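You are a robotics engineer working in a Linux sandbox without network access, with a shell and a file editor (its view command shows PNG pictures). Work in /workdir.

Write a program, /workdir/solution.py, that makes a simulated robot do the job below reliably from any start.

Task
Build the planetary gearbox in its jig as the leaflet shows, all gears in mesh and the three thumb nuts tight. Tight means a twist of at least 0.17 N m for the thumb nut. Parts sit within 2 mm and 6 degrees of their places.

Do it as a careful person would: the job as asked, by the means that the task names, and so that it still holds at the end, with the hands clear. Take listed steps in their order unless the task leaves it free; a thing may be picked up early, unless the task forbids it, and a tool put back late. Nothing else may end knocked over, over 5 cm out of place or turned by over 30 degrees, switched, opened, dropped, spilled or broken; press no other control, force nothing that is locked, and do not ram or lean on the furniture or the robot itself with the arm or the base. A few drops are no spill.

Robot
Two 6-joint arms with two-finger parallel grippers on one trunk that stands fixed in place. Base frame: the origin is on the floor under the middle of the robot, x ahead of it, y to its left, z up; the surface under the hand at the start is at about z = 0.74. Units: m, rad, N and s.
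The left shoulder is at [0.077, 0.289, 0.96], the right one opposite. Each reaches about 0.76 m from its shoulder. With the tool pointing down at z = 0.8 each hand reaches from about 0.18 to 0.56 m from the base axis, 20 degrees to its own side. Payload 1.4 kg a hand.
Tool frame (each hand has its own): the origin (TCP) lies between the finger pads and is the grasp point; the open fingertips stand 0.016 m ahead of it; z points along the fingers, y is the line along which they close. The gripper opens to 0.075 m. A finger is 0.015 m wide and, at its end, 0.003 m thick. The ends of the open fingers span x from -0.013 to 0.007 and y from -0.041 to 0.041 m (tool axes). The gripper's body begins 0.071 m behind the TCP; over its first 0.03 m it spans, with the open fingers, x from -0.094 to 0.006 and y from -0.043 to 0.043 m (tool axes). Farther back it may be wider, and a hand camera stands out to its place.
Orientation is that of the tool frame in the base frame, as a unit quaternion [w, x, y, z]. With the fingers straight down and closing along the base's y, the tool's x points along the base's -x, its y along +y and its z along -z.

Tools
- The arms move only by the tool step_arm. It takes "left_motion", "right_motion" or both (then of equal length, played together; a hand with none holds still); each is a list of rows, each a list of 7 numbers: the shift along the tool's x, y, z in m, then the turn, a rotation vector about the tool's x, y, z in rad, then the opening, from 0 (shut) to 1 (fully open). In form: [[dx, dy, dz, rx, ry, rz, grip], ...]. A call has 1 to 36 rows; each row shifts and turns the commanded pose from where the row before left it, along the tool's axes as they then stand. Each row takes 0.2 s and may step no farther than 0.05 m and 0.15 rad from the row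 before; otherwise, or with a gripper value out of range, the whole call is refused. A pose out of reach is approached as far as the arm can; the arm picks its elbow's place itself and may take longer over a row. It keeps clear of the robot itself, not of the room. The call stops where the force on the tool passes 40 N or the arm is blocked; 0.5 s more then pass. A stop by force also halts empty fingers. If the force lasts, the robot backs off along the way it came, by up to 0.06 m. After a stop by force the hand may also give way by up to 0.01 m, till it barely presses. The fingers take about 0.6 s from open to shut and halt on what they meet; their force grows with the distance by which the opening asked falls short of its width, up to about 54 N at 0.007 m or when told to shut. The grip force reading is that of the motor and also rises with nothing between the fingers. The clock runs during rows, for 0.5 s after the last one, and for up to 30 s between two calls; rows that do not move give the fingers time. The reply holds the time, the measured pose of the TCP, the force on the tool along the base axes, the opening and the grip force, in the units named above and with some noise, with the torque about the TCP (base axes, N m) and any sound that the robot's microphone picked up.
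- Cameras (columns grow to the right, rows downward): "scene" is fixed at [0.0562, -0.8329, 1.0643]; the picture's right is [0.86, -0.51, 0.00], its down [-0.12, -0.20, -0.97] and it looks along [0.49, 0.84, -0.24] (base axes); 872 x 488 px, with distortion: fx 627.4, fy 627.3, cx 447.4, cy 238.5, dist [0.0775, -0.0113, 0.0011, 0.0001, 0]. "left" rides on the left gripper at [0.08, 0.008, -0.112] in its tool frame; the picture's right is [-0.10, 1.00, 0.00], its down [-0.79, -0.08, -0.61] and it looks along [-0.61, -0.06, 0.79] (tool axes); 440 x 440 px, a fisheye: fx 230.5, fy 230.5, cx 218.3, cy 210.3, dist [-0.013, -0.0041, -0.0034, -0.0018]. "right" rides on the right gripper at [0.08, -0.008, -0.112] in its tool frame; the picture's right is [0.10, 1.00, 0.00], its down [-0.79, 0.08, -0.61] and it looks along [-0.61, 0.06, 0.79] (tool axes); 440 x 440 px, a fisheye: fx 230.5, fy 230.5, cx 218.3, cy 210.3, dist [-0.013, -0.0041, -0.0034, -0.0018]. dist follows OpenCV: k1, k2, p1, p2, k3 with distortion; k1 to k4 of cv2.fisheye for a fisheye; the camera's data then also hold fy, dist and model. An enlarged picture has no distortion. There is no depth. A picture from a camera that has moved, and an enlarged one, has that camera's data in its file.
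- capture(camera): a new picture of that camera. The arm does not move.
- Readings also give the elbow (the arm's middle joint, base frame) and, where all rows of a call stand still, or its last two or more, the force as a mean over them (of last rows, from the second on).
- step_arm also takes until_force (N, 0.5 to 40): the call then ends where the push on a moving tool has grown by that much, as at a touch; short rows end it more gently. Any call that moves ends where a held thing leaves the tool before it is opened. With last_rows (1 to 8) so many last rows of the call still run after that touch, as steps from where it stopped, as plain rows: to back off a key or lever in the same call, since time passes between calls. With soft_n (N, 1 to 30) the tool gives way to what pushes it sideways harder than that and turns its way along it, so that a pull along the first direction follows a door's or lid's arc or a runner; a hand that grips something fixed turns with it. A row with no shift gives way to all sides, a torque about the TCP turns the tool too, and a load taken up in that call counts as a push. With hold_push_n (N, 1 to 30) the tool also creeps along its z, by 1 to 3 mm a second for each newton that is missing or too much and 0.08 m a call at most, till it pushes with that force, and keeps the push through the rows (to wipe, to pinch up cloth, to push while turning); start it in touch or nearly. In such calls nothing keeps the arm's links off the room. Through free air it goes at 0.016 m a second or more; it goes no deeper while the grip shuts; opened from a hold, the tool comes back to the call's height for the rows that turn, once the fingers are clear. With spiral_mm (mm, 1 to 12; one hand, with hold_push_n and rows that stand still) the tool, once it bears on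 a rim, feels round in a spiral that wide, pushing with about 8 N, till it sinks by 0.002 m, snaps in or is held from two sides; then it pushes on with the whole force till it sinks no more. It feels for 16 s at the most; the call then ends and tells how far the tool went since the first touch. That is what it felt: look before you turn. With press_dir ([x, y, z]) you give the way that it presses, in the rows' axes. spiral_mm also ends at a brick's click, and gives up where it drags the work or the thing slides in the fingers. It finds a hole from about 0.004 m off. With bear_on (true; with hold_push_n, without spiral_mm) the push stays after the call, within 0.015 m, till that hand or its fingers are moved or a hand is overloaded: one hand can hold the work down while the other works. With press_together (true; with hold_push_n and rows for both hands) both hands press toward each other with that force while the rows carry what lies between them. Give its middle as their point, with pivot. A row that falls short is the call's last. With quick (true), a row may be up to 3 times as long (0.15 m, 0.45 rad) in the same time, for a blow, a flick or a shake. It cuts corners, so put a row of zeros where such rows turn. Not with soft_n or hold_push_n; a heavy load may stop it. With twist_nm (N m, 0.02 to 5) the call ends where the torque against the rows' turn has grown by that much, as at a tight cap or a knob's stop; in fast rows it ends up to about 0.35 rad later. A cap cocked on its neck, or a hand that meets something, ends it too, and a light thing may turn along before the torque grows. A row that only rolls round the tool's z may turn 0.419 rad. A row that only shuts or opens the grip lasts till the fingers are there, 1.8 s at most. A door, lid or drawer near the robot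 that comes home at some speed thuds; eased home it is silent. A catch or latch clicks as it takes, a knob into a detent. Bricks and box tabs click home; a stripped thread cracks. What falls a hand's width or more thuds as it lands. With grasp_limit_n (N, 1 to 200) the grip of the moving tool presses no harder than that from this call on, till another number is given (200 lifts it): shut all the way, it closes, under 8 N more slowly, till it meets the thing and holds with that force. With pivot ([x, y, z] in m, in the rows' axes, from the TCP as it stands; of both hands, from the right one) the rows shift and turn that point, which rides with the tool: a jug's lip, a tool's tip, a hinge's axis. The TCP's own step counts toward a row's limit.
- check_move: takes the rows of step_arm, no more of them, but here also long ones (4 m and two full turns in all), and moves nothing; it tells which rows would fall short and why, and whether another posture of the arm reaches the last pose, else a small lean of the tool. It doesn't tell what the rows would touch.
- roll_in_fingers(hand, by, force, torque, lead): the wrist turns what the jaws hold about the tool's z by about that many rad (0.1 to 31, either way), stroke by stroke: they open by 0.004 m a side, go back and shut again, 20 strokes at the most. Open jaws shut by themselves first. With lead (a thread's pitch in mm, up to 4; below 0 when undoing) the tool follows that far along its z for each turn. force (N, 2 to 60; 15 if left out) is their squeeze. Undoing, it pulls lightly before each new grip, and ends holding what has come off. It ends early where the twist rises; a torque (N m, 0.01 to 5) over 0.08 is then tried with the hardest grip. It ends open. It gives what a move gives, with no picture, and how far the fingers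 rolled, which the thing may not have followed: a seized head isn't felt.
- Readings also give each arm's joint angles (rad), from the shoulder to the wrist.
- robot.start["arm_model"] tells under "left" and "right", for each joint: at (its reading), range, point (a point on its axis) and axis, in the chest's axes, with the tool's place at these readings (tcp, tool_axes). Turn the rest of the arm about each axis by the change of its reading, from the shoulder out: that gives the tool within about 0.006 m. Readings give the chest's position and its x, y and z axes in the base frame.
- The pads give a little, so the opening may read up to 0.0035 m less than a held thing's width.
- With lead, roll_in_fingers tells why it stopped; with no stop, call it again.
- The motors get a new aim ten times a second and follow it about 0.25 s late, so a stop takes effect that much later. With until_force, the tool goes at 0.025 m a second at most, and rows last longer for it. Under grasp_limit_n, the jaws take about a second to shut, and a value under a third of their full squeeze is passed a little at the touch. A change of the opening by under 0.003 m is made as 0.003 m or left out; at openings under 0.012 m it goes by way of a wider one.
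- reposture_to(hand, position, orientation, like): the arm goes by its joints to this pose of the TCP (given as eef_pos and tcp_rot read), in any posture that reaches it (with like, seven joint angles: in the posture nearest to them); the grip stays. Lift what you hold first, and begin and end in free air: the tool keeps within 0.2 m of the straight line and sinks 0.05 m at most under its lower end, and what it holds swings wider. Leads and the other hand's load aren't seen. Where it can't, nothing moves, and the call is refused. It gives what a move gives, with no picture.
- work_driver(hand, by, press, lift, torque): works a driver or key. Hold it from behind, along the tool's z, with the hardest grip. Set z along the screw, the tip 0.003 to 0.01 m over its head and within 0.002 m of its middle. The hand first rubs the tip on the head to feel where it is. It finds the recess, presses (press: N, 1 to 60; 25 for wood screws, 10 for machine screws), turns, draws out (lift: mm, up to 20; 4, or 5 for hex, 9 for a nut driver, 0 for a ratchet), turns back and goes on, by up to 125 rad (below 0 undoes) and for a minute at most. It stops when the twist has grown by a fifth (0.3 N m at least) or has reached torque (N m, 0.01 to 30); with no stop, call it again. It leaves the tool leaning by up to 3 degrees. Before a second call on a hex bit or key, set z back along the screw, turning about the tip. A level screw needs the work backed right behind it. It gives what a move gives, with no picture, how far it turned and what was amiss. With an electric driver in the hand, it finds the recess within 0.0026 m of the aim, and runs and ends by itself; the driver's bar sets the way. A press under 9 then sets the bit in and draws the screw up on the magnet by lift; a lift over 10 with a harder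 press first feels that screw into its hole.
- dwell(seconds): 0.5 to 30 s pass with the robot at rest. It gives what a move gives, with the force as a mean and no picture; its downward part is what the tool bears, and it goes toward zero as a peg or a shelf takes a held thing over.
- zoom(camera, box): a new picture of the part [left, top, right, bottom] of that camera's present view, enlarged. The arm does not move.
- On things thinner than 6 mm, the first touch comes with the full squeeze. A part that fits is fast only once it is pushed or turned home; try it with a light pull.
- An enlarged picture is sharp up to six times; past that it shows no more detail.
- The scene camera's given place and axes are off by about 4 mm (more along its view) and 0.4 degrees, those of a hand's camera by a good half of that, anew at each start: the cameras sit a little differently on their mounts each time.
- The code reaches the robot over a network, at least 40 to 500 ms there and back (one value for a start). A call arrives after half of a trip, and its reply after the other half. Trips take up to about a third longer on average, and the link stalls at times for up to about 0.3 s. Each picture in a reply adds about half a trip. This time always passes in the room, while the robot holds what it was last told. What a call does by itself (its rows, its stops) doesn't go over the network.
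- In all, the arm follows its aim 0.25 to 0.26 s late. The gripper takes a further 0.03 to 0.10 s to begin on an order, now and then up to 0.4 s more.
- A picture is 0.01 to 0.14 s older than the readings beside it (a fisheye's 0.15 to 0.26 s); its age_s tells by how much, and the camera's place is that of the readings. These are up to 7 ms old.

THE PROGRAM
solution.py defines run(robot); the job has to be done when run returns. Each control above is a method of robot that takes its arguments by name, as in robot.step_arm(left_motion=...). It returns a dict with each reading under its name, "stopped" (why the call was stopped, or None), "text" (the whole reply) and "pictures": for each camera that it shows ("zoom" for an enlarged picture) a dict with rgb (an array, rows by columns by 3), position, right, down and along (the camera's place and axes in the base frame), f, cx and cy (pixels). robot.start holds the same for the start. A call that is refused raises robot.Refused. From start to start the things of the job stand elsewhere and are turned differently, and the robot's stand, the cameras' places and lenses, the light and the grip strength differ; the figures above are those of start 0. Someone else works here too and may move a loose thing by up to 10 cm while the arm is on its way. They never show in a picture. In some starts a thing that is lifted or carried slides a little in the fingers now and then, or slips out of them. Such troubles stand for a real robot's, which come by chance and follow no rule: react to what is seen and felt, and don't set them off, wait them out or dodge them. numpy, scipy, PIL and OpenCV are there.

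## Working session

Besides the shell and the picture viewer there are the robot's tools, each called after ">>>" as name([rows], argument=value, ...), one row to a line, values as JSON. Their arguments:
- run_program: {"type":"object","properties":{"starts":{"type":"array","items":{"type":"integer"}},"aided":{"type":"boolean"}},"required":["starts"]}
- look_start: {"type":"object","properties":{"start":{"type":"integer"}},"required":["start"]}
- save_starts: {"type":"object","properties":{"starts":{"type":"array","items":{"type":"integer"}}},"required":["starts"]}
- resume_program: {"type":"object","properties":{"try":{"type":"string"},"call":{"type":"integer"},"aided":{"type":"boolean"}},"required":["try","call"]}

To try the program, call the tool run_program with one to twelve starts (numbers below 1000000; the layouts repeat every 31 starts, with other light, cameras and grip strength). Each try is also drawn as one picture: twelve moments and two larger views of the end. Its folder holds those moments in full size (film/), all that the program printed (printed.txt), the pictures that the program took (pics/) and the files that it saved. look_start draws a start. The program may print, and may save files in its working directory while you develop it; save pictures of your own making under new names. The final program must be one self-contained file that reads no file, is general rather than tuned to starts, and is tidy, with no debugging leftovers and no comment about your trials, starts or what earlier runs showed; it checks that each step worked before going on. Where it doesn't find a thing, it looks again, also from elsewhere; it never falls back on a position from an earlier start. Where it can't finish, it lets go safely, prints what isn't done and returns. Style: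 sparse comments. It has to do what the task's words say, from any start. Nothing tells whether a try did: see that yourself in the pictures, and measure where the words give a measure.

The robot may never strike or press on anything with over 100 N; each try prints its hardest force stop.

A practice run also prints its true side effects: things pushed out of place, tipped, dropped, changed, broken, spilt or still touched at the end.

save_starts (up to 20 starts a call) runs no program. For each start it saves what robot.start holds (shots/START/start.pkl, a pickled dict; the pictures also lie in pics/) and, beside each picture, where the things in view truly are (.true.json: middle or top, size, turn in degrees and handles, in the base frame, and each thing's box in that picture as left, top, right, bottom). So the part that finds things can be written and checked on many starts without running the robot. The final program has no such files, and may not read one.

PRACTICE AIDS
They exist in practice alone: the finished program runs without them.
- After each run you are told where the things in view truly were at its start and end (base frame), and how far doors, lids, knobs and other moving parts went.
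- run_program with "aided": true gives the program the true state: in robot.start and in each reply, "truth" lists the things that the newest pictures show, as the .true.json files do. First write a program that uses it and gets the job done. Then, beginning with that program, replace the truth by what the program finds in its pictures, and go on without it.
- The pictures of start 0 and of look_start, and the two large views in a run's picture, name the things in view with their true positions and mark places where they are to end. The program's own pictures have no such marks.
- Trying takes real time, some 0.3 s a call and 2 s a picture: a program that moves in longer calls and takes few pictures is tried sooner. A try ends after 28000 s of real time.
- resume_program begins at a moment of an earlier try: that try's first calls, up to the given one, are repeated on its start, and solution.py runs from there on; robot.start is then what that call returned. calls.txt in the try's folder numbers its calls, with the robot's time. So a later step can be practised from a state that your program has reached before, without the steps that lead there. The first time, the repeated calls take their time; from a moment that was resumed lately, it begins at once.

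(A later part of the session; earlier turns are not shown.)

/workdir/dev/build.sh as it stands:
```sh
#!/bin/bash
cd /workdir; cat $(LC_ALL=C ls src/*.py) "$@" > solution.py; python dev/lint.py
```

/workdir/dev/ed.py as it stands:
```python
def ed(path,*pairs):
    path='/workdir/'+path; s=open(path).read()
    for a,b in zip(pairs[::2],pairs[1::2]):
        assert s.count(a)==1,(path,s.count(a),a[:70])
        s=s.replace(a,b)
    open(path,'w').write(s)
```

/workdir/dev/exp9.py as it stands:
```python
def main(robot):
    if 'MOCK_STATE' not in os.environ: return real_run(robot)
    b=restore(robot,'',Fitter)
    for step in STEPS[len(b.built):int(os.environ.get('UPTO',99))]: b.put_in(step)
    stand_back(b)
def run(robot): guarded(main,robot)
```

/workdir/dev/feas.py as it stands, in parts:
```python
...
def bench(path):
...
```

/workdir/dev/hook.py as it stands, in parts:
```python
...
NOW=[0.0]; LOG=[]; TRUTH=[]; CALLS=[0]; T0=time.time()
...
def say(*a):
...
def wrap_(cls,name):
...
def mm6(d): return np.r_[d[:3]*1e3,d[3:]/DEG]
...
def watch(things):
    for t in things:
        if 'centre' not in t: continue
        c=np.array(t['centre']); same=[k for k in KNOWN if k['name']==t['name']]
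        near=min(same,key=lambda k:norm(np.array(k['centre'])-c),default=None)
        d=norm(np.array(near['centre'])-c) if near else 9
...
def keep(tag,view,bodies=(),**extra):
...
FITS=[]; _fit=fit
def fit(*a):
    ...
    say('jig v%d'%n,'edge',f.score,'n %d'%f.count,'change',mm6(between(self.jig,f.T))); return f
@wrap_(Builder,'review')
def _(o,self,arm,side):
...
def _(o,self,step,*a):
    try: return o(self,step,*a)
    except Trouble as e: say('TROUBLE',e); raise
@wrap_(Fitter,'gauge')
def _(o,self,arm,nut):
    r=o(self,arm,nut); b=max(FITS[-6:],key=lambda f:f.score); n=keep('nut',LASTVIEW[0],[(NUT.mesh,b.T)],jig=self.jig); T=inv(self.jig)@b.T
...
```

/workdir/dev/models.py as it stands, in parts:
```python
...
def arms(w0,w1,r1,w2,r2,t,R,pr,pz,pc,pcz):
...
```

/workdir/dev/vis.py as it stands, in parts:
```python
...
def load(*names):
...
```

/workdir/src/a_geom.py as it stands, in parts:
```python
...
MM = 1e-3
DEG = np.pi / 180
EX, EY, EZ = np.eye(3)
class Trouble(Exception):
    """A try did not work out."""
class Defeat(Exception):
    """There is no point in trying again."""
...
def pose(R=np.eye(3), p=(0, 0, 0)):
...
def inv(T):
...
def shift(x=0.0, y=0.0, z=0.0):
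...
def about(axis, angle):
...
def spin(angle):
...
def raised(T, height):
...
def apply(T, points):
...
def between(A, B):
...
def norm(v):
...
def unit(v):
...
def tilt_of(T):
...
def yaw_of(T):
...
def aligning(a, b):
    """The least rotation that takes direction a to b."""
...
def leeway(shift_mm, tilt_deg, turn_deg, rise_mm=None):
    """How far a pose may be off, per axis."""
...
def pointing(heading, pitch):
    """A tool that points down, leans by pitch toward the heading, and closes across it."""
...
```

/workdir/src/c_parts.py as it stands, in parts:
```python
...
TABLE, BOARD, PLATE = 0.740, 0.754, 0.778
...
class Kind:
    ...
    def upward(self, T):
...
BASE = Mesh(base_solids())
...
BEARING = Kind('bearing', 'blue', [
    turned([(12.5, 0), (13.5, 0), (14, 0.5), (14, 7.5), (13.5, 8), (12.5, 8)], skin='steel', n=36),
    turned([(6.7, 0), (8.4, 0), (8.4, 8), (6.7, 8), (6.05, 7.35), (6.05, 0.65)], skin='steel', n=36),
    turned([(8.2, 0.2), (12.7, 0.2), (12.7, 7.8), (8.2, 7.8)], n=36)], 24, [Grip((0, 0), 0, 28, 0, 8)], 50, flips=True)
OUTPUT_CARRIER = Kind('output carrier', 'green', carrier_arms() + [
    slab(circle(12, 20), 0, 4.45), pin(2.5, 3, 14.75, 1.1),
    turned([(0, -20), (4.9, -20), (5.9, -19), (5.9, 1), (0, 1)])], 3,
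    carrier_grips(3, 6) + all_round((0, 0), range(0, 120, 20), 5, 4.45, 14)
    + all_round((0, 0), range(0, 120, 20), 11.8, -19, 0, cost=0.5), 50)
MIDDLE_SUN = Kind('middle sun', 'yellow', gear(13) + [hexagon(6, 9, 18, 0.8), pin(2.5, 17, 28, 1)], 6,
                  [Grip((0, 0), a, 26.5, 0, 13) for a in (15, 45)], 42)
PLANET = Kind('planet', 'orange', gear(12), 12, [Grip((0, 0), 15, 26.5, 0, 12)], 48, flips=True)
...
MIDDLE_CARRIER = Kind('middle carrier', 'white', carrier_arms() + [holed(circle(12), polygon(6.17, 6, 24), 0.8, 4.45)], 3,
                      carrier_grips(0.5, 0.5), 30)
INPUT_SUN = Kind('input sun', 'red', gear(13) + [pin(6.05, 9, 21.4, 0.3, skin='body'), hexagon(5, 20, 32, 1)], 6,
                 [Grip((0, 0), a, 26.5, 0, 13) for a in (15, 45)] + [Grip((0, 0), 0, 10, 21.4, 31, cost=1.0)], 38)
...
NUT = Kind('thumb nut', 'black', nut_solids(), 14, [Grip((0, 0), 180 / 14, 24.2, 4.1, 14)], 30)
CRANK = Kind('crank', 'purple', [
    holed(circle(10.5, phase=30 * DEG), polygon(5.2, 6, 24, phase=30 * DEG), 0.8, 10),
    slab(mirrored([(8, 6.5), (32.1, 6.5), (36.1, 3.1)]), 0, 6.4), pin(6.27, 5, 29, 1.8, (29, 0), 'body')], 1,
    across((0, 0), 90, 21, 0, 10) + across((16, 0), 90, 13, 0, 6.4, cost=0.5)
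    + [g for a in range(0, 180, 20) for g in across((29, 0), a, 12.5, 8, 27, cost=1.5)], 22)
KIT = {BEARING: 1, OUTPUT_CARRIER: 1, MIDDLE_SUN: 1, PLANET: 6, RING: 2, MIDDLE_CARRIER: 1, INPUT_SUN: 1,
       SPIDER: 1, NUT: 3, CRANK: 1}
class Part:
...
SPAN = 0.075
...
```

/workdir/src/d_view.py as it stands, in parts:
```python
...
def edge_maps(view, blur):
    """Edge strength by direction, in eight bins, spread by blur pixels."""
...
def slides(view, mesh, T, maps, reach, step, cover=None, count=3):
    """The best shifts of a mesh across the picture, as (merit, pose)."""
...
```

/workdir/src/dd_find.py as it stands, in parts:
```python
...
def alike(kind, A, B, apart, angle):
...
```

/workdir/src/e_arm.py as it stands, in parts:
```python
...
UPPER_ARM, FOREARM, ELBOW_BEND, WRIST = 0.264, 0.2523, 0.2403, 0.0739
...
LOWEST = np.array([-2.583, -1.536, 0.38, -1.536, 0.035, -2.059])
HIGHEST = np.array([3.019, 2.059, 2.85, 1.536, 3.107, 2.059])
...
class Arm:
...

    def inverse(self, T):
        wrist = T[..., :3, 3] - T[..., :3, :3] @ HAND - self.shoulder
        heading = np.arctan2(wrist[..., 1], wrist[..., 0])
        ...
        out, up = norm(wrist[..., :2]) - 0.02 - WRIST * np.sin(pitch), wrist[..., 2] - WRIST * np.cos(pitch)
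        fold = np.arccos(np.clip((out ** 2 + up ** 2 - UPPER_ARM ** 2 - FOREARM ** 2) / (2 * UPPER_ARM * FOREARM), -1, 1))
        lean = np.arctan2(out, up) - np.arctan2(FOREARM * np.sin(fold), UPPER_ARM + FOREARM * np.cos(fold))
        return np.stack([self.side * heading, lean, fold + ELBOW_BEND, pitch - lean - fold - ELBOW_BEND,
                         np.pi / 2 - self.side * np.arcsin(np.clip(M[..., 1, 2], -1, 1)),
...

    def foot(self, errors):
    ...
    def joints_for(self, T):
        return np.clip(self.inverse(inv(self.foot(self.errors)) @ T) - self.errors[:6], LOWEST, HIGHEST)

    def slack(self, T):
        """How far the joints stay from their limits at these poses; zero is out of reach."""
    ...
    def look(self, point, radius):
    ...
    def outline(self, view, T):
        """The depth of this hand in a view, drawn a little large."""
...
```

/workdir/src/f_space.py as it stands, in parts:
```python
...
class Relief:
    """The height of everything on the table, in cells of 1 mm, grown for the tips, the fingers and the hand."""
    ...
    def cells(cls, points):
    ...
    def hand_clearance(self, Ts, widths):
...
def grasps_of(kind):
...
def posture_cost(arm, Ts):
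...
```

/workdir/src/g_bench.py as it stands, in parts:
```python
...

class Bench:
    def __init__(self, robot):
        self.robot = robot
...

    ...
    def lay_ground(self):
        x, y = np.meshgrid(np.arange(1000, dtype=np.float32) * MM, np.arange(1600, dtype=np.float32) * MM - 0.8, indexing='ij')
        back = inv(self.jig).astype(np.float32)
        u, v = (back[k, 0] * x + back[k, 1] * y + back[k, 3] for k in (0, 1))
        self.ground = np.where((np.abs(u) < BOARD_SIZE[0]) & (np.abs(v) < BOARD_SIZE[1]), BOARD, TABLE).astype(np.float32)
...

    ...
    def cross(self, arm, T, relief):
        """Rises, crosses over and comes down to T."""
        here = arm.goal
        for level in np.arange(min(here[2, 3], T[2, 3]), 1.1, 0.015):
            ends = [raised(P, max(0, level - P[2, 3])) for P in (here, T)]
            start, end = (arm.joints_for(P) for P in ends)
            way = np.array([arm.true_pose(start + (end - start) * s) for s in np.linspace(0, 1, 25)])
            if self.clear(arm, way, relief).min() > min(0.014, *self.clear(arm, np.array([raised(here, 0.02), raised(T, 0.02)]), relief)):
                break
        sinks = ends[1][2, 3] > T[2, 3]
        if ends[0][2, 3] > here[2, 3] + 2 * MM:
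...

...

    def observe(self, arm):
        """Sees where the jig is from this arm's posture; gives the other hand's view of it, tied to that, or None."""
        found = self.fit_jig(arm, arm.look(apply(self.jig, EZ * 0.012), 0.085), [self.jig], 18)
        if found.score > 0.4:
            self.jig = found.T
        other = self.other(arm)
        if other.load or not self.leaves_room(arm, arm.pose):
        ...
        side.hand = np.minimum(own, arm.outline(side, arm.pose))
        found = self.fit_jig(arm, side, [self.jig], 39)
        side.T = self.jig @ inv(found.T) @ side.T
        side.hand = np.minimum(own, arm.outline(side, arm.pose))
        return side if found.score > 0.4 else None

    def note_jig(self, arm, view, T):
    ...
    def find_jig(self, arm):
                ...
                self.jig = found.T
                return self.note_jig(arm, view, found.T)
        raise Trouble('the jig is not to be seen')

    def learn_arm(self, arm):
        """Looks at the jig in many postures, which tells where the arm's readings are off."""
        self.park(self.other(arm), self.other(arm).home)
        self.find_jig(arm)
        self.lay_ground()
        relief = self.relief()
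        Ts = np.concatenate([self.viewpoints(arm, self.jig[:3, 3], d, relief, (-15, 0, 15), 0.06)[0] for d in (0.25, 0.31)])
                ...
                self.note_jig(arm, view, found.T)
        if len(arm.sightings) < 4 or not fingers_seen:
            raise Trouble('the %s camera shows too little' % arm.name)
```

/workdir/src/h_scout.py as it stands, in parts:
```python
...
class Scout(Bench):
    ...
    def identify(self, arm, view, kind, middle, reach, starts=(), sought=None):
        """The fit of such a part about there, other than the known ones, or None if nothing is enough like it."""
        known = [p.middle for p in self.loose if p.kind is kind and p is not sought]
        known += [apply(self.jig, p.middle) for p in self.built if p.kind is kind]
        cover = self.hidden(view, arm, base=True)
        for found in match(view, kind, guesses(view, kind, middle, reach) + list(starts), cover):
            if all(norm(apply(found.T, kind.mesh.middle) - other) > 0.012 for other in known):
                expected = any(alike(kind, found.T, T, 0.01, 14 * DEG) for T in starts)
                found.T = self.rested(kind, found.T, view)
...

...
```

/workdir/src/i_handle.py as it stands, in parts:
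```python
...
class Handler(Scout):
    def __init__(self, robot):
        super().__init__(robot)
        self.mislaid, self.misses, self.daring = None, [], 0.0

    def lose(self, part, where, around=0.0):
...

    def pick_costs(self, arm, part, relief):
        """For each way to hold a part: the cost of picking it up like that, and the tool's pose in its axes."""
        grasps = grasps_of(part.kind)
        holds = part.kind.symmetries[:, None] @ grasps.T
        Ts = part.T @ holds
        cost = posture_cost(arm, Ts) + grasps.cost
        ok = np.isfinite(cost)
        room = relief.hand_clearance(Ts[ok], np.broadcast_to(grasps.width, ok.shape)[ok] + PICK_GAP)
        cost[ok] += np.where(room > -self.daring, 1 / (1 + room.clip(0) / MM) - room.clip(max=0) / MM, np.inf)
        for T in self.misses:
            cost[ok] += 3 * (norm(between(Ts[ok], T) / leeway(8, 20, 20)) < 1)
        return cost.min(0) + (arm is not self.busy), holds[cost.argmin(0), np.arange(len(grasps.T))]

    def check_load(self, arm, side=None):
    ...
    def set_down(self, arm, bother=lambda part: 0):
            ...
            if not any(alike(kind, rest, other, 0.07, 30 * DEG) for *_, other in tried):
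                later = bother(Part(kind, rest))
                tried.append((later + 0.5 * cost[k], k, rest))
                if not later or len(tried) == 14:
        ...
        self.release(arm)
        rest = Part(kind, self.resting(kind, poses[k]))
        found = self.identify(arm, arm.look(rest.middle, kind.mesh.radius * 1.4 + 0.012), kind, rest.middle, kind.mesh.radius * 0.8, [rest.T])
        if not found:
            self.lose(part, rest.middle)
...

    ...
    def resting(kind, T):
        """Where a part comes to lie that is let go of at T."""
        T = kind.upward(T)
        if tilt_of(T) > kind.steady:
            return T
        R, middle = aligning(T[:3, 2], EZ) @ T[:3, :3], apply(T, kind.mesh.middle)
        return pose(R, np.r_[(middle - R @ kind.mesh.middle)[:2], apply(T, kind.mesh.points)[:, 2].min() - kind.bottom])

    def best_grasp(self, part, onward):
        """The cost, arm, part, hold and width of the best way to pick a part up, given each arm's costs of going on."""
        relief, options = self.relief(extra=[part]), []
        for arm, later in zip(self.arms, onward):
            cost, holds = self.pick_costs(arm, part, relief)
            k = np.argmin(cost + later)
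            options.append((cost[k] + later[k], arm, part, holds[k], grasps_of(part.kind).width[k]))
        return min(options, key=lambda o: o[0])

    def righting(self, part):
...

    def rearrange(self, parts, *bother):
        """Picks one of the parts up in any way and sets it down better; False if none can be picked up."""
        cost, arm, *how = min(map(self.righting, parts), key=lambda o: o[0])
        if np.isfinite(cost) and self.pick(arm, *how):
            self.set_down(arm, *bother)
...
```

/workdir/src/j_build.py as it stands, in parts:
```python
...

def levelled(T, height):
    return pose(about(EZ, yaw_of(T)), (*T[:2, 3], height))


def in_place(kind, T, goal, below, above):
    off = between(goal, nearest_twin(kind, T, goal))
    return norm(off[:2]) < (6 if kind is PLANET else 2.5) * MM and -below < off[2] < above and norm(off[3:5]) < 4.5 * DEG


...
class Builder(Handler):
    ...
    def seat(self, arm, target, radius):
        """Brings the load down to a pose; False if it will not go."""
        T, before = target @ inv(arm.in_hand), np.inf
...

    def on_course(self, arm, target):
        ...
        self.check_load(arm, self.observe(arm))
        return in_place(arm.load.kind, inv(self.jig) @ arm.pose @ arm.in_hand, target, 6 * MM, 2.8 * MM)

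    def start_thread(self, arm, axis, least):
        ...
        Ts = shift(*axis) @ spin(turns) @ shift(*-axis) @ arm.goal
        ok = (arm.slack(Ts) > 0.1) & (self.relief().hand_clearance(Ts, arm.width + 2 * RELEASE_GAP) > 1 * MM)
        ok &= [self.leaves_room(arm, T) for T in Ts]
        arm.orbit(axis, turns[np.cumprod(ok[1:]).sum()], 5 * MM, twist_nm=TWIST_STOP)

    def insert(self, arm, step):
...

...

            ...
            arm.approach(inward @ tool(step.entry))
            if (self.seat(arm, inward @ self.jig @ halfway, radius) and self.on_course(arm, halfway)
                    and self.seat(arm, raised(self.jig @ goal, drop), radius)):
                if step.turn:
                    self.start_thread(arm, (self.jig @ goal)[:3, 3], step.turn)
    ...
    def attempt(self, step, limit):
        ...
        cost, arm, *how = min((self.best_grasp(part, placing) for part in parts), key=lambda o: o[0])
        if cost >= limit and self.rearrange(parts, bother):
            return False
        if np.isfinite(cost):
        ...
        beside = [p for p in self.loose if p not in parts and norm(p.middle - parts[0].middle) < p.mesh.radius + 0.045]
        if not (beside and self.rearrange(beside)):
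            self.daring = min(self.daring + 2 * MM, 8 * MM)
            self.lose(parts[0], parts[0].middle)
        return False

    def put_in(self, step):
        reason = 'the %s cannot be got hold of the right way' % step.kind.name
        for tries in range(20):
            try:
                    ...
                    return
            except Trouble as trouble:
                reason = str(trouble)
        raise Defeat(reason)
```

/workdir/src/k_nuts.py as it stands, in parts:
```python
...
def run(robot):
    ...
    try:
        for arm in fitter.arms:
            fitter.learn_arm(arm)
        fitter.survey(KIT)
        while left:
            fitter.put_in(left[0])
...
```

View /workdir/dev/a.png

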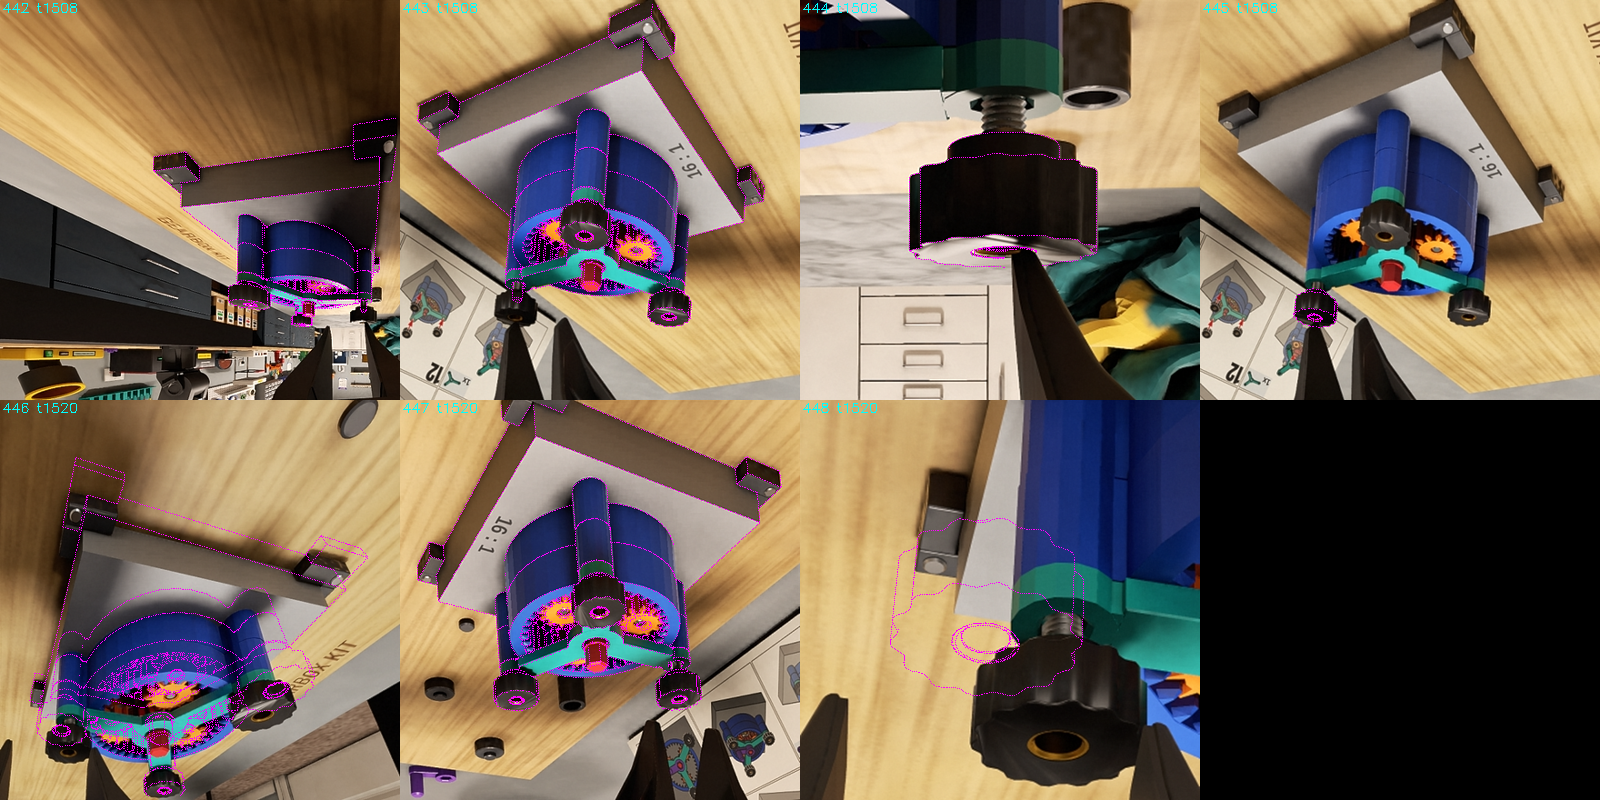

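```bash
cd /workdir; sed -n 1,30p dev/feas.py; python - <<'EOF'
import pickle,numpy as np
np.set_printoptions(suppress=True,precision=3,linewidth=200)
L=pickle.load(open('runs/022_start4/log.pkl','rb'))
for t,n,read,aim,F,M,w,q in L:
    if 1483<t<1522: print('%.1f'%t,n,read[:3,3],read[:3,2],q,'%.3f'%w,F)
EOF
```

```text
# python dev/feas.py STATE kind n : feasibility of grasps for random resting poses
import sys,pickle,time; sys.path.insert(0,'/workdir/dev')
from vis import load
exec(load('a','b','c','d','dd','e','f','g','h','i','j','k'))
from scipy.spatial import ConvexHull
KINDS={k.name:k for k in KIT}
class R0:
    Refused=Exception
def bench(path):
    S=pickle.load(open('/workdir/runs/'+path,'rb')); r=R0(); r.start=S['start']; b=Fitter(r); b.jig=S['jig']; b.lay_ground(); b.clutter=S['clutter']
    b.loose=[Part(KINDS[n],T) for n,T in S['loose']]; b.built=[Part(KINDS[n],T) for n,T in S.get('built',[])]
    for k,a in enumerate(b.arms): a.errors,a.seat,a.given_mount,a.lens=S['arms'][k]
    return b
def stable(kind):
    P=kind.mesh.points; H=ConvexHull(P); c=kind.cloud.mean(0); out=[]
    for eq,tri in zip(H.equations,H.simplices):
        n=eq[:3]; foot=c-n*(n@c+eq[3]); A=P[tri]; w=np.linalg.lstsq(np.vstack([A.T,np.ones(3)*0.01]),np.r_[foot,0.01],rcond=None)[0]
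        if w.min()>-0.02:
            R=aligning(n,-EZ); t=round(tilt_of(pose(R))/DEG/6)
            if t not in [o[0] for o in out]: out.append((t,R))
    return [R for t,R in sorted(out,key=lambda o:o[0])]
if __name__=='__main__':
    b=bench(sys.argv[1]); kind=KINDS[sys.argv[2]]; step=next(s for s in STEPS[len(b.built):] if s.kind is kind); rng=np.random.default_rng(1)
    t=time.time(); g=grasps_of(kind); print(len(g.T),'grasps %.1fs'%(time.time()-t))
    part=[p for p in b.loose if p.kind is kind][0]; t=time.time(); placing=b.placing(step); plan=lambda p:b.best_grasp(p,placing); r=plan(part); print('as it lies: %.1f'%r[0],r[1].name,'w',r[4],'lean %.0f'%(np.arccos(-(part.T@r[3])[2,2])/DEG),'%.1fs'%(time.time()-t))
    b.loose.remove(part); rel=b.relief(); u0,u1,v0,v1=map(float,sys.argv[4:8]) if len(sys.argv)>4 else (-0.2,0.15,-0.35,0.35)
    for R in stable(kind):
        res=[]
        while len(res)<int(sys.argv[3]):
            at=apply(b.jig,np.array([rng.uniform(u0,u1),rng.uniform(v0,v1),0])); RR=about(EZ,rng.uniform(0,7))@R
1483.7 left [ 0.535 -0.077  0.857] [ 0.643 -0.407 -0.649] [0.686 0.84  1.337 0.105 1.662 0.147] 0.023 [ 1.3 -0.4  0.3]
1486.7 left [ 0.535 -0.077  0.857] [ 0.638 -0.41  -0.652] [0.686 0.84  1.333 0.11  1.66  0.148] 0.023 [-2.5  2.4 -1.8]
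1490.0 left [ 0.54  -0.071  0.858] [-0.039 -0.774 -0.631] [ 0.504  1.255  0.476  0.915  0.799 -0.843] 0.023 [ 3.1 -1.2  3.2]
1498.2 left [ 0.54  -0.069  0.87 ] [-0.039 -0.773 -0.633] [ 0.503  1.26   0.417  0.972  0.801 -0.848] 0.032 [-3.2  1.2 -0.8]
1506.2 left [ 0.526 -0.065  0.859] [-0.098 -0.762 -0.64 ] [ 0.503  1.326  0.316  1.087  0.775 -0.859] 0.032 [-1.3  0.5  5.7]
1507.5 left [ 0.525 -0.067  0.857] [-0.11  -0.772 -0.626] [ 0.501  1.311  0.361  1.056  0.752 -0.859] 0.032 [-2.   1.8 10.3]
1517.1 left [0.333 0.133 1.016] [ 0.412 -0.621 -0.667] [ 0.37  -0.318  2.114  0.606  1.126 -0.372] 0.032 [ 1.8 -0.3  1.1]
1520.5 right [ 0.537 -0.083  0.867] [-0.043  0.474 -0.879] [ 0.353  1.072  0.656  1.274  1.094 -1.255] 0.037 [2.7 0.7 0.6]
```

```bash
cd /workdir; cp -r src src_022; cd dev; cat > e1.py <<'EOF'
from ed import ed
ed('src/e_arm.py',
'''    def inverse(self, T):
        wrist''','''    def inverse(self, T, straightest=0.0):
        wrist''',
'''(2 * UPPER_ARM * FOREARM), -1, 1))
''','''(2 * UPPER_ARM * FOREARM), -1, 1))
        fold = np.maximum(fold, straightest - ELBOW_BEND)
''',
'''        return np.clip(self.inverse(inv(self.foot(self.errors)) @ T) - self.errors[:6], LOWEST, HIGHEST)
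''','''        q = self.inverse(inv(self.foot(self.errors)) @ T, LOWEST[2] + self.errors[2])
        return np.clip(q - self.errors[:6], LOWEST, HIGHEST)
''')
ed('src/g_bench.py',
'''        here = arm.goal
        for level''','''        here = arm.goal
        tight = self.clear(arm, raised(np.array([here, T]), 0.02), relief)
        for level''',
'''            if self.clear(arm, way, relief).min() > min(0.014, *self.clear(arm, np.array([raised(here, 0.02), raised(T, 0.02)]), relief)):
                break
''','''            apart = norm(between(way[:, None], np.array([here, T])) * (1, 1, 0, 0.15, 0.15, 0.15))
            if (self.clear(arm, way, relief) > np.minimum((tight + apart).min(1), 0.014)).all():
                break
''',
'''    def observe(self, arm):
        """Sees where the jig is from this arm's posture; gives the other hand's view of it, tied to that, or None."""
        found = self.fit_jig(arm, arm.look(apply(self.jig, EZ * 0.012), 0.085), [self.jig], 18)
        if found.score > 0.4:
            self.jig = found.T
''','''    def track_jig(self, arm, view):
        """The jig's pose in a view, given that it stands level and near where it was; None if it does not show."""
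        cover, maps, known = self.hidden(view, arm), edge_maps(view, 2.5), levelled(self.jig, PLATE)
        for reach, turns in ((18, [0]), (90, [-4, 0, 4])):
            starts = [known] + [T for a in turns for _, T in slides(view, BASE, known @ spin(a * DEG), maps, reach, 3, cover, 2)]
            sights = [T[:3, 3] - view.T[:3, 3] for T in starts]
            starts = [shift(*sight * (PLATE - T[2, 3]) / sight[2]) @ T for T, sight in zip(starts, sights)]
            fits = [fit([view], BASE, T, leeway(6, 0.5, 1.5, 2.5), (12, 8, 5, 3), [cover]) for T in starts]
            best = max(fits, key=lambda f: f.score - 4 * norm((f.T - known)[:3, 3]))
            if best.score > 0.42:
                return best.T
        return None

    def observe(self, arm):
        """Sees where the jig is from this arm's posture; gives the other hand's view of it, tied to that, or None."""
        seen = self.track_jig(arm, arm.look(apply(self.jig, EZ * 0.012), 0.085))
        if seen is not None:
            self.jig = seen
        if norm((self.jig - self.laid)[:2, 3]) > 8 * MM:
            self.lay_ground()
''',
'''        found = self.fit_jig(arm, side, [self.jig], 39)
        side.T = self.jig @ inv(found.T) @ side.T
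        side.hand = np.minimum(own, arm.outline(side, arm.pose))
        return side if found.score > 0.4 else None
''','''        seen = self.track_jig(arm, side)
        if seen is None:
            return None
        side.T = self.jig @ inv(seen) @ side.T
        side.hand = np.minimum(own, arm.outline(side, arm.pose))
        return side
''',
'''        back = inv(self.jig).astype(np.float32)
''','''        self.laid, back = self.jig, inv(self.jig).astype(np.float32)
''',
'''class Bench:
''','''def levelled(T, height):
    return pose(about(EZ, yaw_of(T)), (*T[:2, 3], height))


class Bench:
''')
ed('src/j_build.py',
'''def levelled(T, height):
    return pose(about(EZ, yaw_of(T)), (*T[:2, 3], height))


def in_place(kind, T, goal, below, above):
    off = between(goal, nearest_twin(kind, T, goal))
    return norm(off[:2]) < (6 if kind is PLANET else 2.5) * MM and -below < off[2] < above and norm(off[3:5]) < 4.5 * DEG
''','''def in_place(kind, T, goal, below, above, tilt=4.5 * DEG):
    off = between(goal, nearest_twin(kind, T, goal))
    return norm(off[:2]) < (6 if kind is PLANET else 2.5) * MM and -below < off[2] < above and norm(off[3:5]) < tilt
''',
'''        """Brings the load down to a pose; False if it will not go."""''','''        """Brings the load down to a pose; False if it will not go."""''',
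'''        return in_place(arm.load.kind, inv(self.jig) @ arm.pose @ arm.in_hand, target, 6 * MM, 2.8 * MM)
''','''        limits = (4.5 * MM, 12 * DEG) if arm.load.kind is NUT else (2.8 * MM,)
        return in_place(arm.load.kind, inv(self.jig) @ arm.pose @ arm.in_hand, target, 6 * MM, *limits)
''',
'''        ok = (arm.slack(Ts) > 0.1) & (self.relief().hand_clearance(Ts, arm.width + 2 * RELEASE_GAP) > 1 * MM)
''','''        ok = np.isfinite(posture_cost(arm, Ts)) & (self.relief().hand_clearance(Ts, arm.width + 2 * RELEASE_GAP) > 1 * MM)
''',
'''            if (self.seat(arm, inward @ self.jig @ halfway, radius) and self.on_course(arm, halfway)
                    and self.seat(arm, raised(self.jig @ goal, drop), radius)):
''','''            self.seat(arm, inward @ self.jig @ halfway, radius)
            if self.on_course(arm, halfway) and (self.seat(arm, raised(self.jig @ goal, drop), radius) or step.turn):
''',
'''        if cost >= limit and self.rearrange(parts, bother):
''','''        if cost >= limit and self.rearrange(parts, self.righting, bother):
''',
'''        if not (beside and self.rearrange(beside)):
            self.daring = min(self.daring + 2 * MM, 8 * MM)
            self.lose(parts[0], parts[0].middle)
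''','''        if not (beside and self.rearrange(beside, self.righting) or self.rearrange(parts, self.clutch, bother)):
            self.daring = min(self.daring + 2 * MM, 8 * MM)
            self.lose(parts[0], parts[0].middle)
''',
'''        reason = 'the %s cannot be got hold of the right way' % step.kind.name
''','''        reason, self.laid_down = 'the %s cannot be got hold of the right way' % step.kind.name, []
''')
ed('src/i_handle.py',
'''        self.mislaid, self.misses, self.daring = None, [], 0.0
''','''        self.mislaid, self.misses, self.laid_down, self.daring = None, [], [], 0.0
''',
'''    def pick_costs(self, arm, part, relief):
        """For each way to hold a part: the cost of picking it up like that, and the tool's pose in its axes."""
        grasps = grasps_of(part.kind)
        holds = part.kind.symmetries[:, None] @ grasps.T
        Ts = part.T @ holds
        cost = posture_cost(arm, Ts) + grasps.cost
        ok = np.isfinite(cost)
        room = relief.hand_clearance(Ts[ok], np.broadcast_to(grasps.width, ok.shape)[ok] + PICK_GAP)
        cost[ok] += np.where(room > -self.daring, 1 / (1 + room.clip(0) / MM) - room.clip(max=0) / MM, np.inf)
        for T in self.misses:
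            cost[ok] += 3 * (norm(between(Ts[ok], T) / leeway(8, 20, 20)) < 1)
        return cost.min(0) + (arm is not self.busy), holds[cost.argmin(0), np.arange(len(grasps.T))]
''','''    def reach_costs(self, arm, Ts, widths, relief):
        """What speaks against closing the fingers at these poses."""
        cost = posture_cost(arm, Ts) + (arm is not self.busy)
        ok = np.isfinite(cost)
        room = relief.hand_clearance(Ts[ok], np.broadcast_to(widths, ok.shape)[ok] + PICK_GAP)
        cost[ok] += np.where(room > -self.daring, 1 / (1 + room.clip(0) / MM) - room.clip(max=0) / MM, np.inf)
        for T in self.misses:
            cost[ok] += 3 * (norm(between(Ts[ok], T) / leeway(8, 20, 20)) < 1)
        return cost
''',
'''                later = bother(Part(kind, rest))
''','''                later = bother(Part(kind, rest)) + 8 * sum(alike(kind, rest, T, 0.03, 25 * DEG) for T in self.laid_down)
''',
'''        rest = Part(kind, self.resting(kind, poses[k]))
''','''        rest = Part(kind, self.resting(kind, poses[k]))
        self.laid_down.append(rest.T)
''',
'''        T = kind.upward(T)
        if tilt_of(T) > kind.steady:
            return T
        R, middle = aligning(T[:3, 2], EZ) @ T[:3, :3], apply(T, kind.mesh.middle)
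        return pose(R, np.r_[(middle - R @ kind.mesh.middle)[:2], apply(T, kind.mesh.points)[:, 2].min() - kind.bottom])
''','''        T, centre, step = kind.upward(T), kind.cloud.mean(0), 3 * DEG
        Rs = about(unit(np.cross(EZ, T[:3, 2]) + 1e-9 * EX), np.arange(61) * step - tilt_of(T)) @ T[:3, :3]
        heights, k = -((kind.mesh.points - centre) @ Rs[:, 2].T).min(0), round(tilt_of(T) / step)
        for _ in range(8):
            k = max(k - 8, 0) + np.argmin(heights[max(k - 8, 0):k + 9])
        at = np.r_[apply(T, centre)[:2], apply(T, kind.mesh.points)[:, 2].min() + heights[k]]
        return pose(Rs[k], at - Rs[k] @ centre)
''',
'''        relief, options = self.relief(extra=[part]), []
        for arm, later in zip(self.arms, onward):
            cost, holds = self.pick_costs(arm, part, relief)
            k = np.argmin(cost + later)
            options.append((cost[k] + later[k], arm, part, holds[k], grasps_of(part.kind).width[k]))
        return min(options, key=lambda o: o[0])
''','''        relief, grasps = self.relief(extra=[part]), grasps_of(part.kind)
        holds = part.kind.symmetries[:, None] @ grasps.T
        costs = np.array([self.reach_costs(arm, part.T @ holds, grasps.width, relief) + grasps.cost + later
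                          for arm, later in zip(self.arms, onward)])
        which, twin, k = np.unravel_index(np.argmin(costs), costs.shape)
        return costs[which, twin, k], self.arms[which], part, holds[twin, k], grasps.width[k]
''',
'''    def rearrange(self, parts, *bother):
        """Picks one of the parts up in any way and sets it down better; False if none can be picked up."""
        cost, arm, *how = min(map(self.righting, parts), key=lambda o: o[0])
''','''    def clutch(self, part):
        """For a part that lies too awkwardly for a proper grasp: the best way to close the pads on it as a whole."""
        R = pointing(np.arange(-180, 180, 10)[:, None] * DEG, np.arange(-14, 57, 7) * DEG).reshape(-1, 3, 3)
        seen = apply(part.T, part.kind.cloud[::5]) @ R
        middles, widths = seen.mean(1) - 8 * MM * EZ, np.ceil(np.ptp(seen[..., 1], axis=1) / (2 * MM)) * 2 * MM
        middles[:, 1] = seen[..., 1].min(1) + widths / 2
        Ts, relief = pose(R, np.einsum('kij,kj->ki', R, middles)), self.relief()
        lifts = np.clip(0.5 * MM - relief.hand_clearance(Ts, widths + PICK_GAP), 0, 8 * MM)
        Ts[:, 2, 3] += lifts
        extra = np.where(widths + PICK_GAP < SPAN, lifts / (2 * MM) + widths / (8 * MM), np.inf)
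        costs = np.array([self.reach_costs(arm, Ts, widths, relief) + extra for arm in self.arms])
        which, k = np.unravel_index(np.argmin(costs), costs.shape)
        return costs[which, k], self.arms[which], part, inv(part.T) @ Ts[k], widths[k]

    def rearrange(self, parts, way, *bother):
        """Picks one of the parts up in that way and sets it down better; False if none can be picked up."""
        cost, arm, *how = min(map(way, parts), key=lambda o: o[0])
''')
ed('src/h_scout.py',
'''            if all(norm(apply(found.T, kind.mesh.middle) - other) > 0.012 for other in known):
''','''            if all(norm(apply(found.T, kind.mesh.middle) - other) > (0.02 if kind is NUT and not starts else 0.012) for other in known):
''')
ed('dev/hook.py',
'''    for t in things:
        if 'centre' not in t: continue
''','''    for t in things:
        if 'centre' not in t: continue
        if t['name']=='ring gear' and t['centre'][2]>0.78 and t.get('tilt',0)<2: continue
''',
'''@wrap_(Builder,'review')''','''@wrap_(Bench,'track_jig')
def _(o,self,arm,view):
    T=o(self,arm,view); f=max(FITS[-3:],key=lambda f:f.score); n=keep('jig',view,[(BASE,f.T if T is None else T)]+[(p.mesh,(f.T if T is None else T)@p.T) for p in self.built])
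    d=None if T is None else mm6(between(self.jig,T))
    say('NO JIG v%d'%n if T is None else 'JIG JUMP v%d'%n if norm(d[:3])>6 else 'jig v%d'%n,'edge',f.score,'n %d'%f.count,'change',d); return T
@wrap_(Handler,'clutch')
def _(o,self,part):
    r=o(self,part); say('CLUTCH',part.kind.name,r[0]); return r
@wrap_(Builder,'review')''')
EOF
python e1.py; cd ..; grep -n "def about" -A3 src/a_geom.py; grep -n "def between" -A4 src/a_geom.py; grep -n "def raised" -A3 src/a_geom.py; grep -n "aligning\|pick_costs" src/*.py dev/hook.py; dev/build.sh dev/hook.py dev/exp9.py
```

```text
46:def about(axis, angle):
47-    return rot(np.multiply.outer(angle, axis))
48-
49-
67:def between(A, B):
68-    turn = rotvec(B[..., :3, :3] @ A[..., :3, :3].swapaxes(-1, -2))
69-    return np.concatenate([B[..., :3, 3] - A[..., :3, 3], turn], -1)
70-
71-
54:def raised(T, height):
55-    return shift(z=height) @ T
56-
57-
src/a_geom.py:92:def aligning(a, b):
src/dd_find.py:78:    patch = view.turned(aligning(EZ, unit(middle - view.T[:3, 3])), middle, cell / 3, 3 * half)
```

```bash
cd /workdir/dev; cat > e1.py <<'EOF'
from ed import ed
ed('src/h_scout.py',
'''        known = [p.middle for p in self.loose if p.kind is kind and p is not sought]
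        known += [apply(self.jig, p.middle) for p in self.built if p.kind is kind]
''','''        known = [(p.middle, 0.012) for p in self.loose if p.kind is kind and p is not sought]
        known += [(apply(self.jig, p.middle), 0.022 if kind is NUT else 0.012) for p in self.built if p.kind is kind]
''',
'''> (0.02 if kind is NUT and not starts else 0.012) for other in known):''','''> apart for other, apart in known):''')
EOF
python e1.py; cd ..; dev/build.sh dev/hook.py dev/exp9.py; sed -n 30,45p dev/feas.py; cat > dev/t44.py <<'EOF'
from feas import *
import glob
for kind in KIT:
    print(kind.name,[round(tilt_of(Fitter.resting(kind,pose(about(EZ,0.3)@about(EX,t*DEG)@about(EZ,0.5),(0.5,0,0.8))))/DEG) for t in (0,20,40,55,70,85,100,120,140,170)])
b=bench('022_start5/state_7.pkl')
d=pickle.load(open(glob.glob('/workdir/runs/022_start5/v/189_*')[0],'rb'))
b.loose=[p for p in b.loose if p.kind is not INPUT_SUN]; p=Part(INPUT_SUN,d['bodies'][0][1]); b.loose.append(p)
t=time.time(); r=b.clutch(p); print(b.righting(p)[0],r[0],r[1].name,r[4],np.arccos(-(p.T@r[3])[2,2])/DEG,time.time()-t)
rng=np.random.default_rng(0); b.loose=[]
for kind in (INPUT_SUN,MIDDLE_SUN,OUTPUT_CARRIER,NUT,PLANET,CRANK,MIDDLE_CARRIER,BEARING):
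    res=[]
    while len(res)<24:
        T=Fitter.resting(kind,pose(about(EZ,rng.uniform(0,7))@about(EX,rng.uniform(0,3.1))@about(EZ,rng.uniform(0,7)),apply(b.jig,np.array([rng.uniform(0.03,0.15),rng.uniform(-0.33,0.33),0]))))
        P=apply(T,kind.cloud); rel=b.relief(); h=rel.heights[Relief.cells(P)]
        if np.ptp(h)>1e-3: continue
        T=raised(T,h.max()-P[:,2].min()); p=Part(kind,T); b.loose=[p]
        res.append((np.isfinite(b.righting(p)[0]),np.isfinite(b.clutch(p)[0]))); b.loose=[]
    res=np.array(res); print(kind.name,'regular',res[:,0].sum(),'either',res.any(1).sum(),'of',len(res))
EOF
cd dev; OMP_NUM_THREADS=1 python t44.py
```

```text
            at=apply(b.jig,np.array([rng.uniform(u0,u1),rng.uniform(v0,v1),0])); RR=about(EZ,rng.uniform(0,7))@R
            T=pose(RR,at-RR@kind.mesh.middle); P=apply(T,kind.cloud); lift=(rel.heights[Relief.cells(P)]-P[:,2]).max(); T=raised(T,lift)
            if apply(T,kind.cloud)[:,2].min()>BOARD+0.001 or np.ptp(b.ground[Relief.cells(P)])>0.001: continue
            p=Part(kind,T); c=plan(p)[0]; ar=b.relief(extra=[p]); a=min(b.pick_costs(arm,p,ar)[0].min() for arm in b.arms)
            res.append('%s'%('D' if c<DIRECT else 'd' if np.isfinite(c) else 'r' if np.isfinite(a) else 'X(%.0f,%.0f)'%tuple(apply(inv(b.jig),at)[:2]*1e3)))
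        print('tilt %.0f'%(tilt_of(pose(R))/DEG),' '.join(res))
bearing [0, 0, 0, 0, 0, 0, 0, 0, 0, 0]
output carrier [0, 36, 36, 36, 36, 36, 36, 180, 180, 180]
middle sun [0, 0, 0, 0, 90, 90, 126, 126, 126, 126]
planet [0, 0, 0, 0, 0, 90, 90, 0, 0, 0]
ring [0, 0, 0, 0, 0, 0, 0, 0, 0, 0]
middle carrier [0, 0, 0, 0, 0, 0, 180, 180, 180, 180]
input sun [0, 0, 0, 0, 114, 114, 114, 114, 114, 114]
spider [0, 0, 0, 0, 0, 0, 0, 0, 0, 0]
thumb nut [0, 0, 0, 0, 0, 90, 90, 180, 180, 180]
crank [0, 0, 0, 0, 135, 135, 135, 135, 135, 135]
inf 7.7263784108286835 right 0.034 42.00000000000019 0.21147418022155762
input sun regular 17 either 22 of 24
middle sun regular 16 either 23 of 24
output carrier regular 22 either 24 of 24
thumb nut regular 16 either 22 of 24
planet regular 17 either 22 of 24
crank regular 15 either 24 of 24
middle carrier regular 24 either 24 of 24
bearing regular 20 either 20 of 24
```

```bash
cd /workdir/dev; sed -n 1,22p ../src/a_geom.py; cat > e1.py <<'EOF'
from ed import ed
ed('src/j_build.py',
'''            except Trouble as trouble:
                reason = str(trouble)
''','''            except (Trouble, ValueError) as trouble:
                reason = str(trouble)
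''')
ed('src/k_nuts.py',
'''        for arm in fitter.arms:
            fitter.learn_arm(arm)
''','''        for arm in fitter.arms:
            if not any(fitter.learn_arm(arm) for _ in range(3)):
                raise Defeat('the %s camera does not show the jig and the fingers well enough' % arm.name)
''')
ed('src/g_bench.py',
'''                return self.note_jig(arm, view, found.T)
        raise Trouble('the jig is not to be seen')
''','''                self.note_jig(arm, view, found.T)
                return True
        return False
''',
'''        self.find_jig(arm)
        self.lay_ground()
''','''        if not self.find_jig(arm):
            return False
        self.lay_ground()
''',
'''        if len(arm.sightings) < 4 or not fingers_seen:
            raise Trouble('the %s camera shows too little' % arm.name)
''','''        return len(arm.sightings) > 3 and fingers_seen
''')
ed('dev/hook.py',
'''    except Trouble as e: say('TROUBLE',e); raise
''','''    except Trouble as e: say('TROUBLE',e); raise
    except ValueError: say('CRASH caught',traceback.format_exc()); raise
''',
'''    try: return o(self,step,*a)
''','''    if NOW[0]>2700: raise Defeat('dev time cap')
    try: return o(self,step,*a)
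''')
EOF
python e1.py; cd ..; dev/build.sh dev/hook.py dev/exp9.py; export OMP_NUM_THREADS=1; timeout 500 python dev/mock.py runs/016_start2/state_s.pkl a 2>&1 | tail -10; ls mock; grep -c . mock/a/trace.txt; grep -E "TROUBLE|CRASH|NO JIG|JUMP" mock/a/trace.txt | head
```

```text
"""Builds the two-stage planetary gearbox in its jig, guided by the hand cameras."""
import itertools

import cv2
import numpy as np
from scipy.spatial.transform import Rotation

MM = 1e-3
DEG = np.pi / 180
EX, EY, EZ = np.eye(3)


class Trouble(Exception):
    """A try did not work out."""


class Defeat(Exception):
    """There is no point in trying again."""


# ---------------------------------------------------------------- rigid motions

done 1019.5000000000772 139.917766282
a
b
710
```

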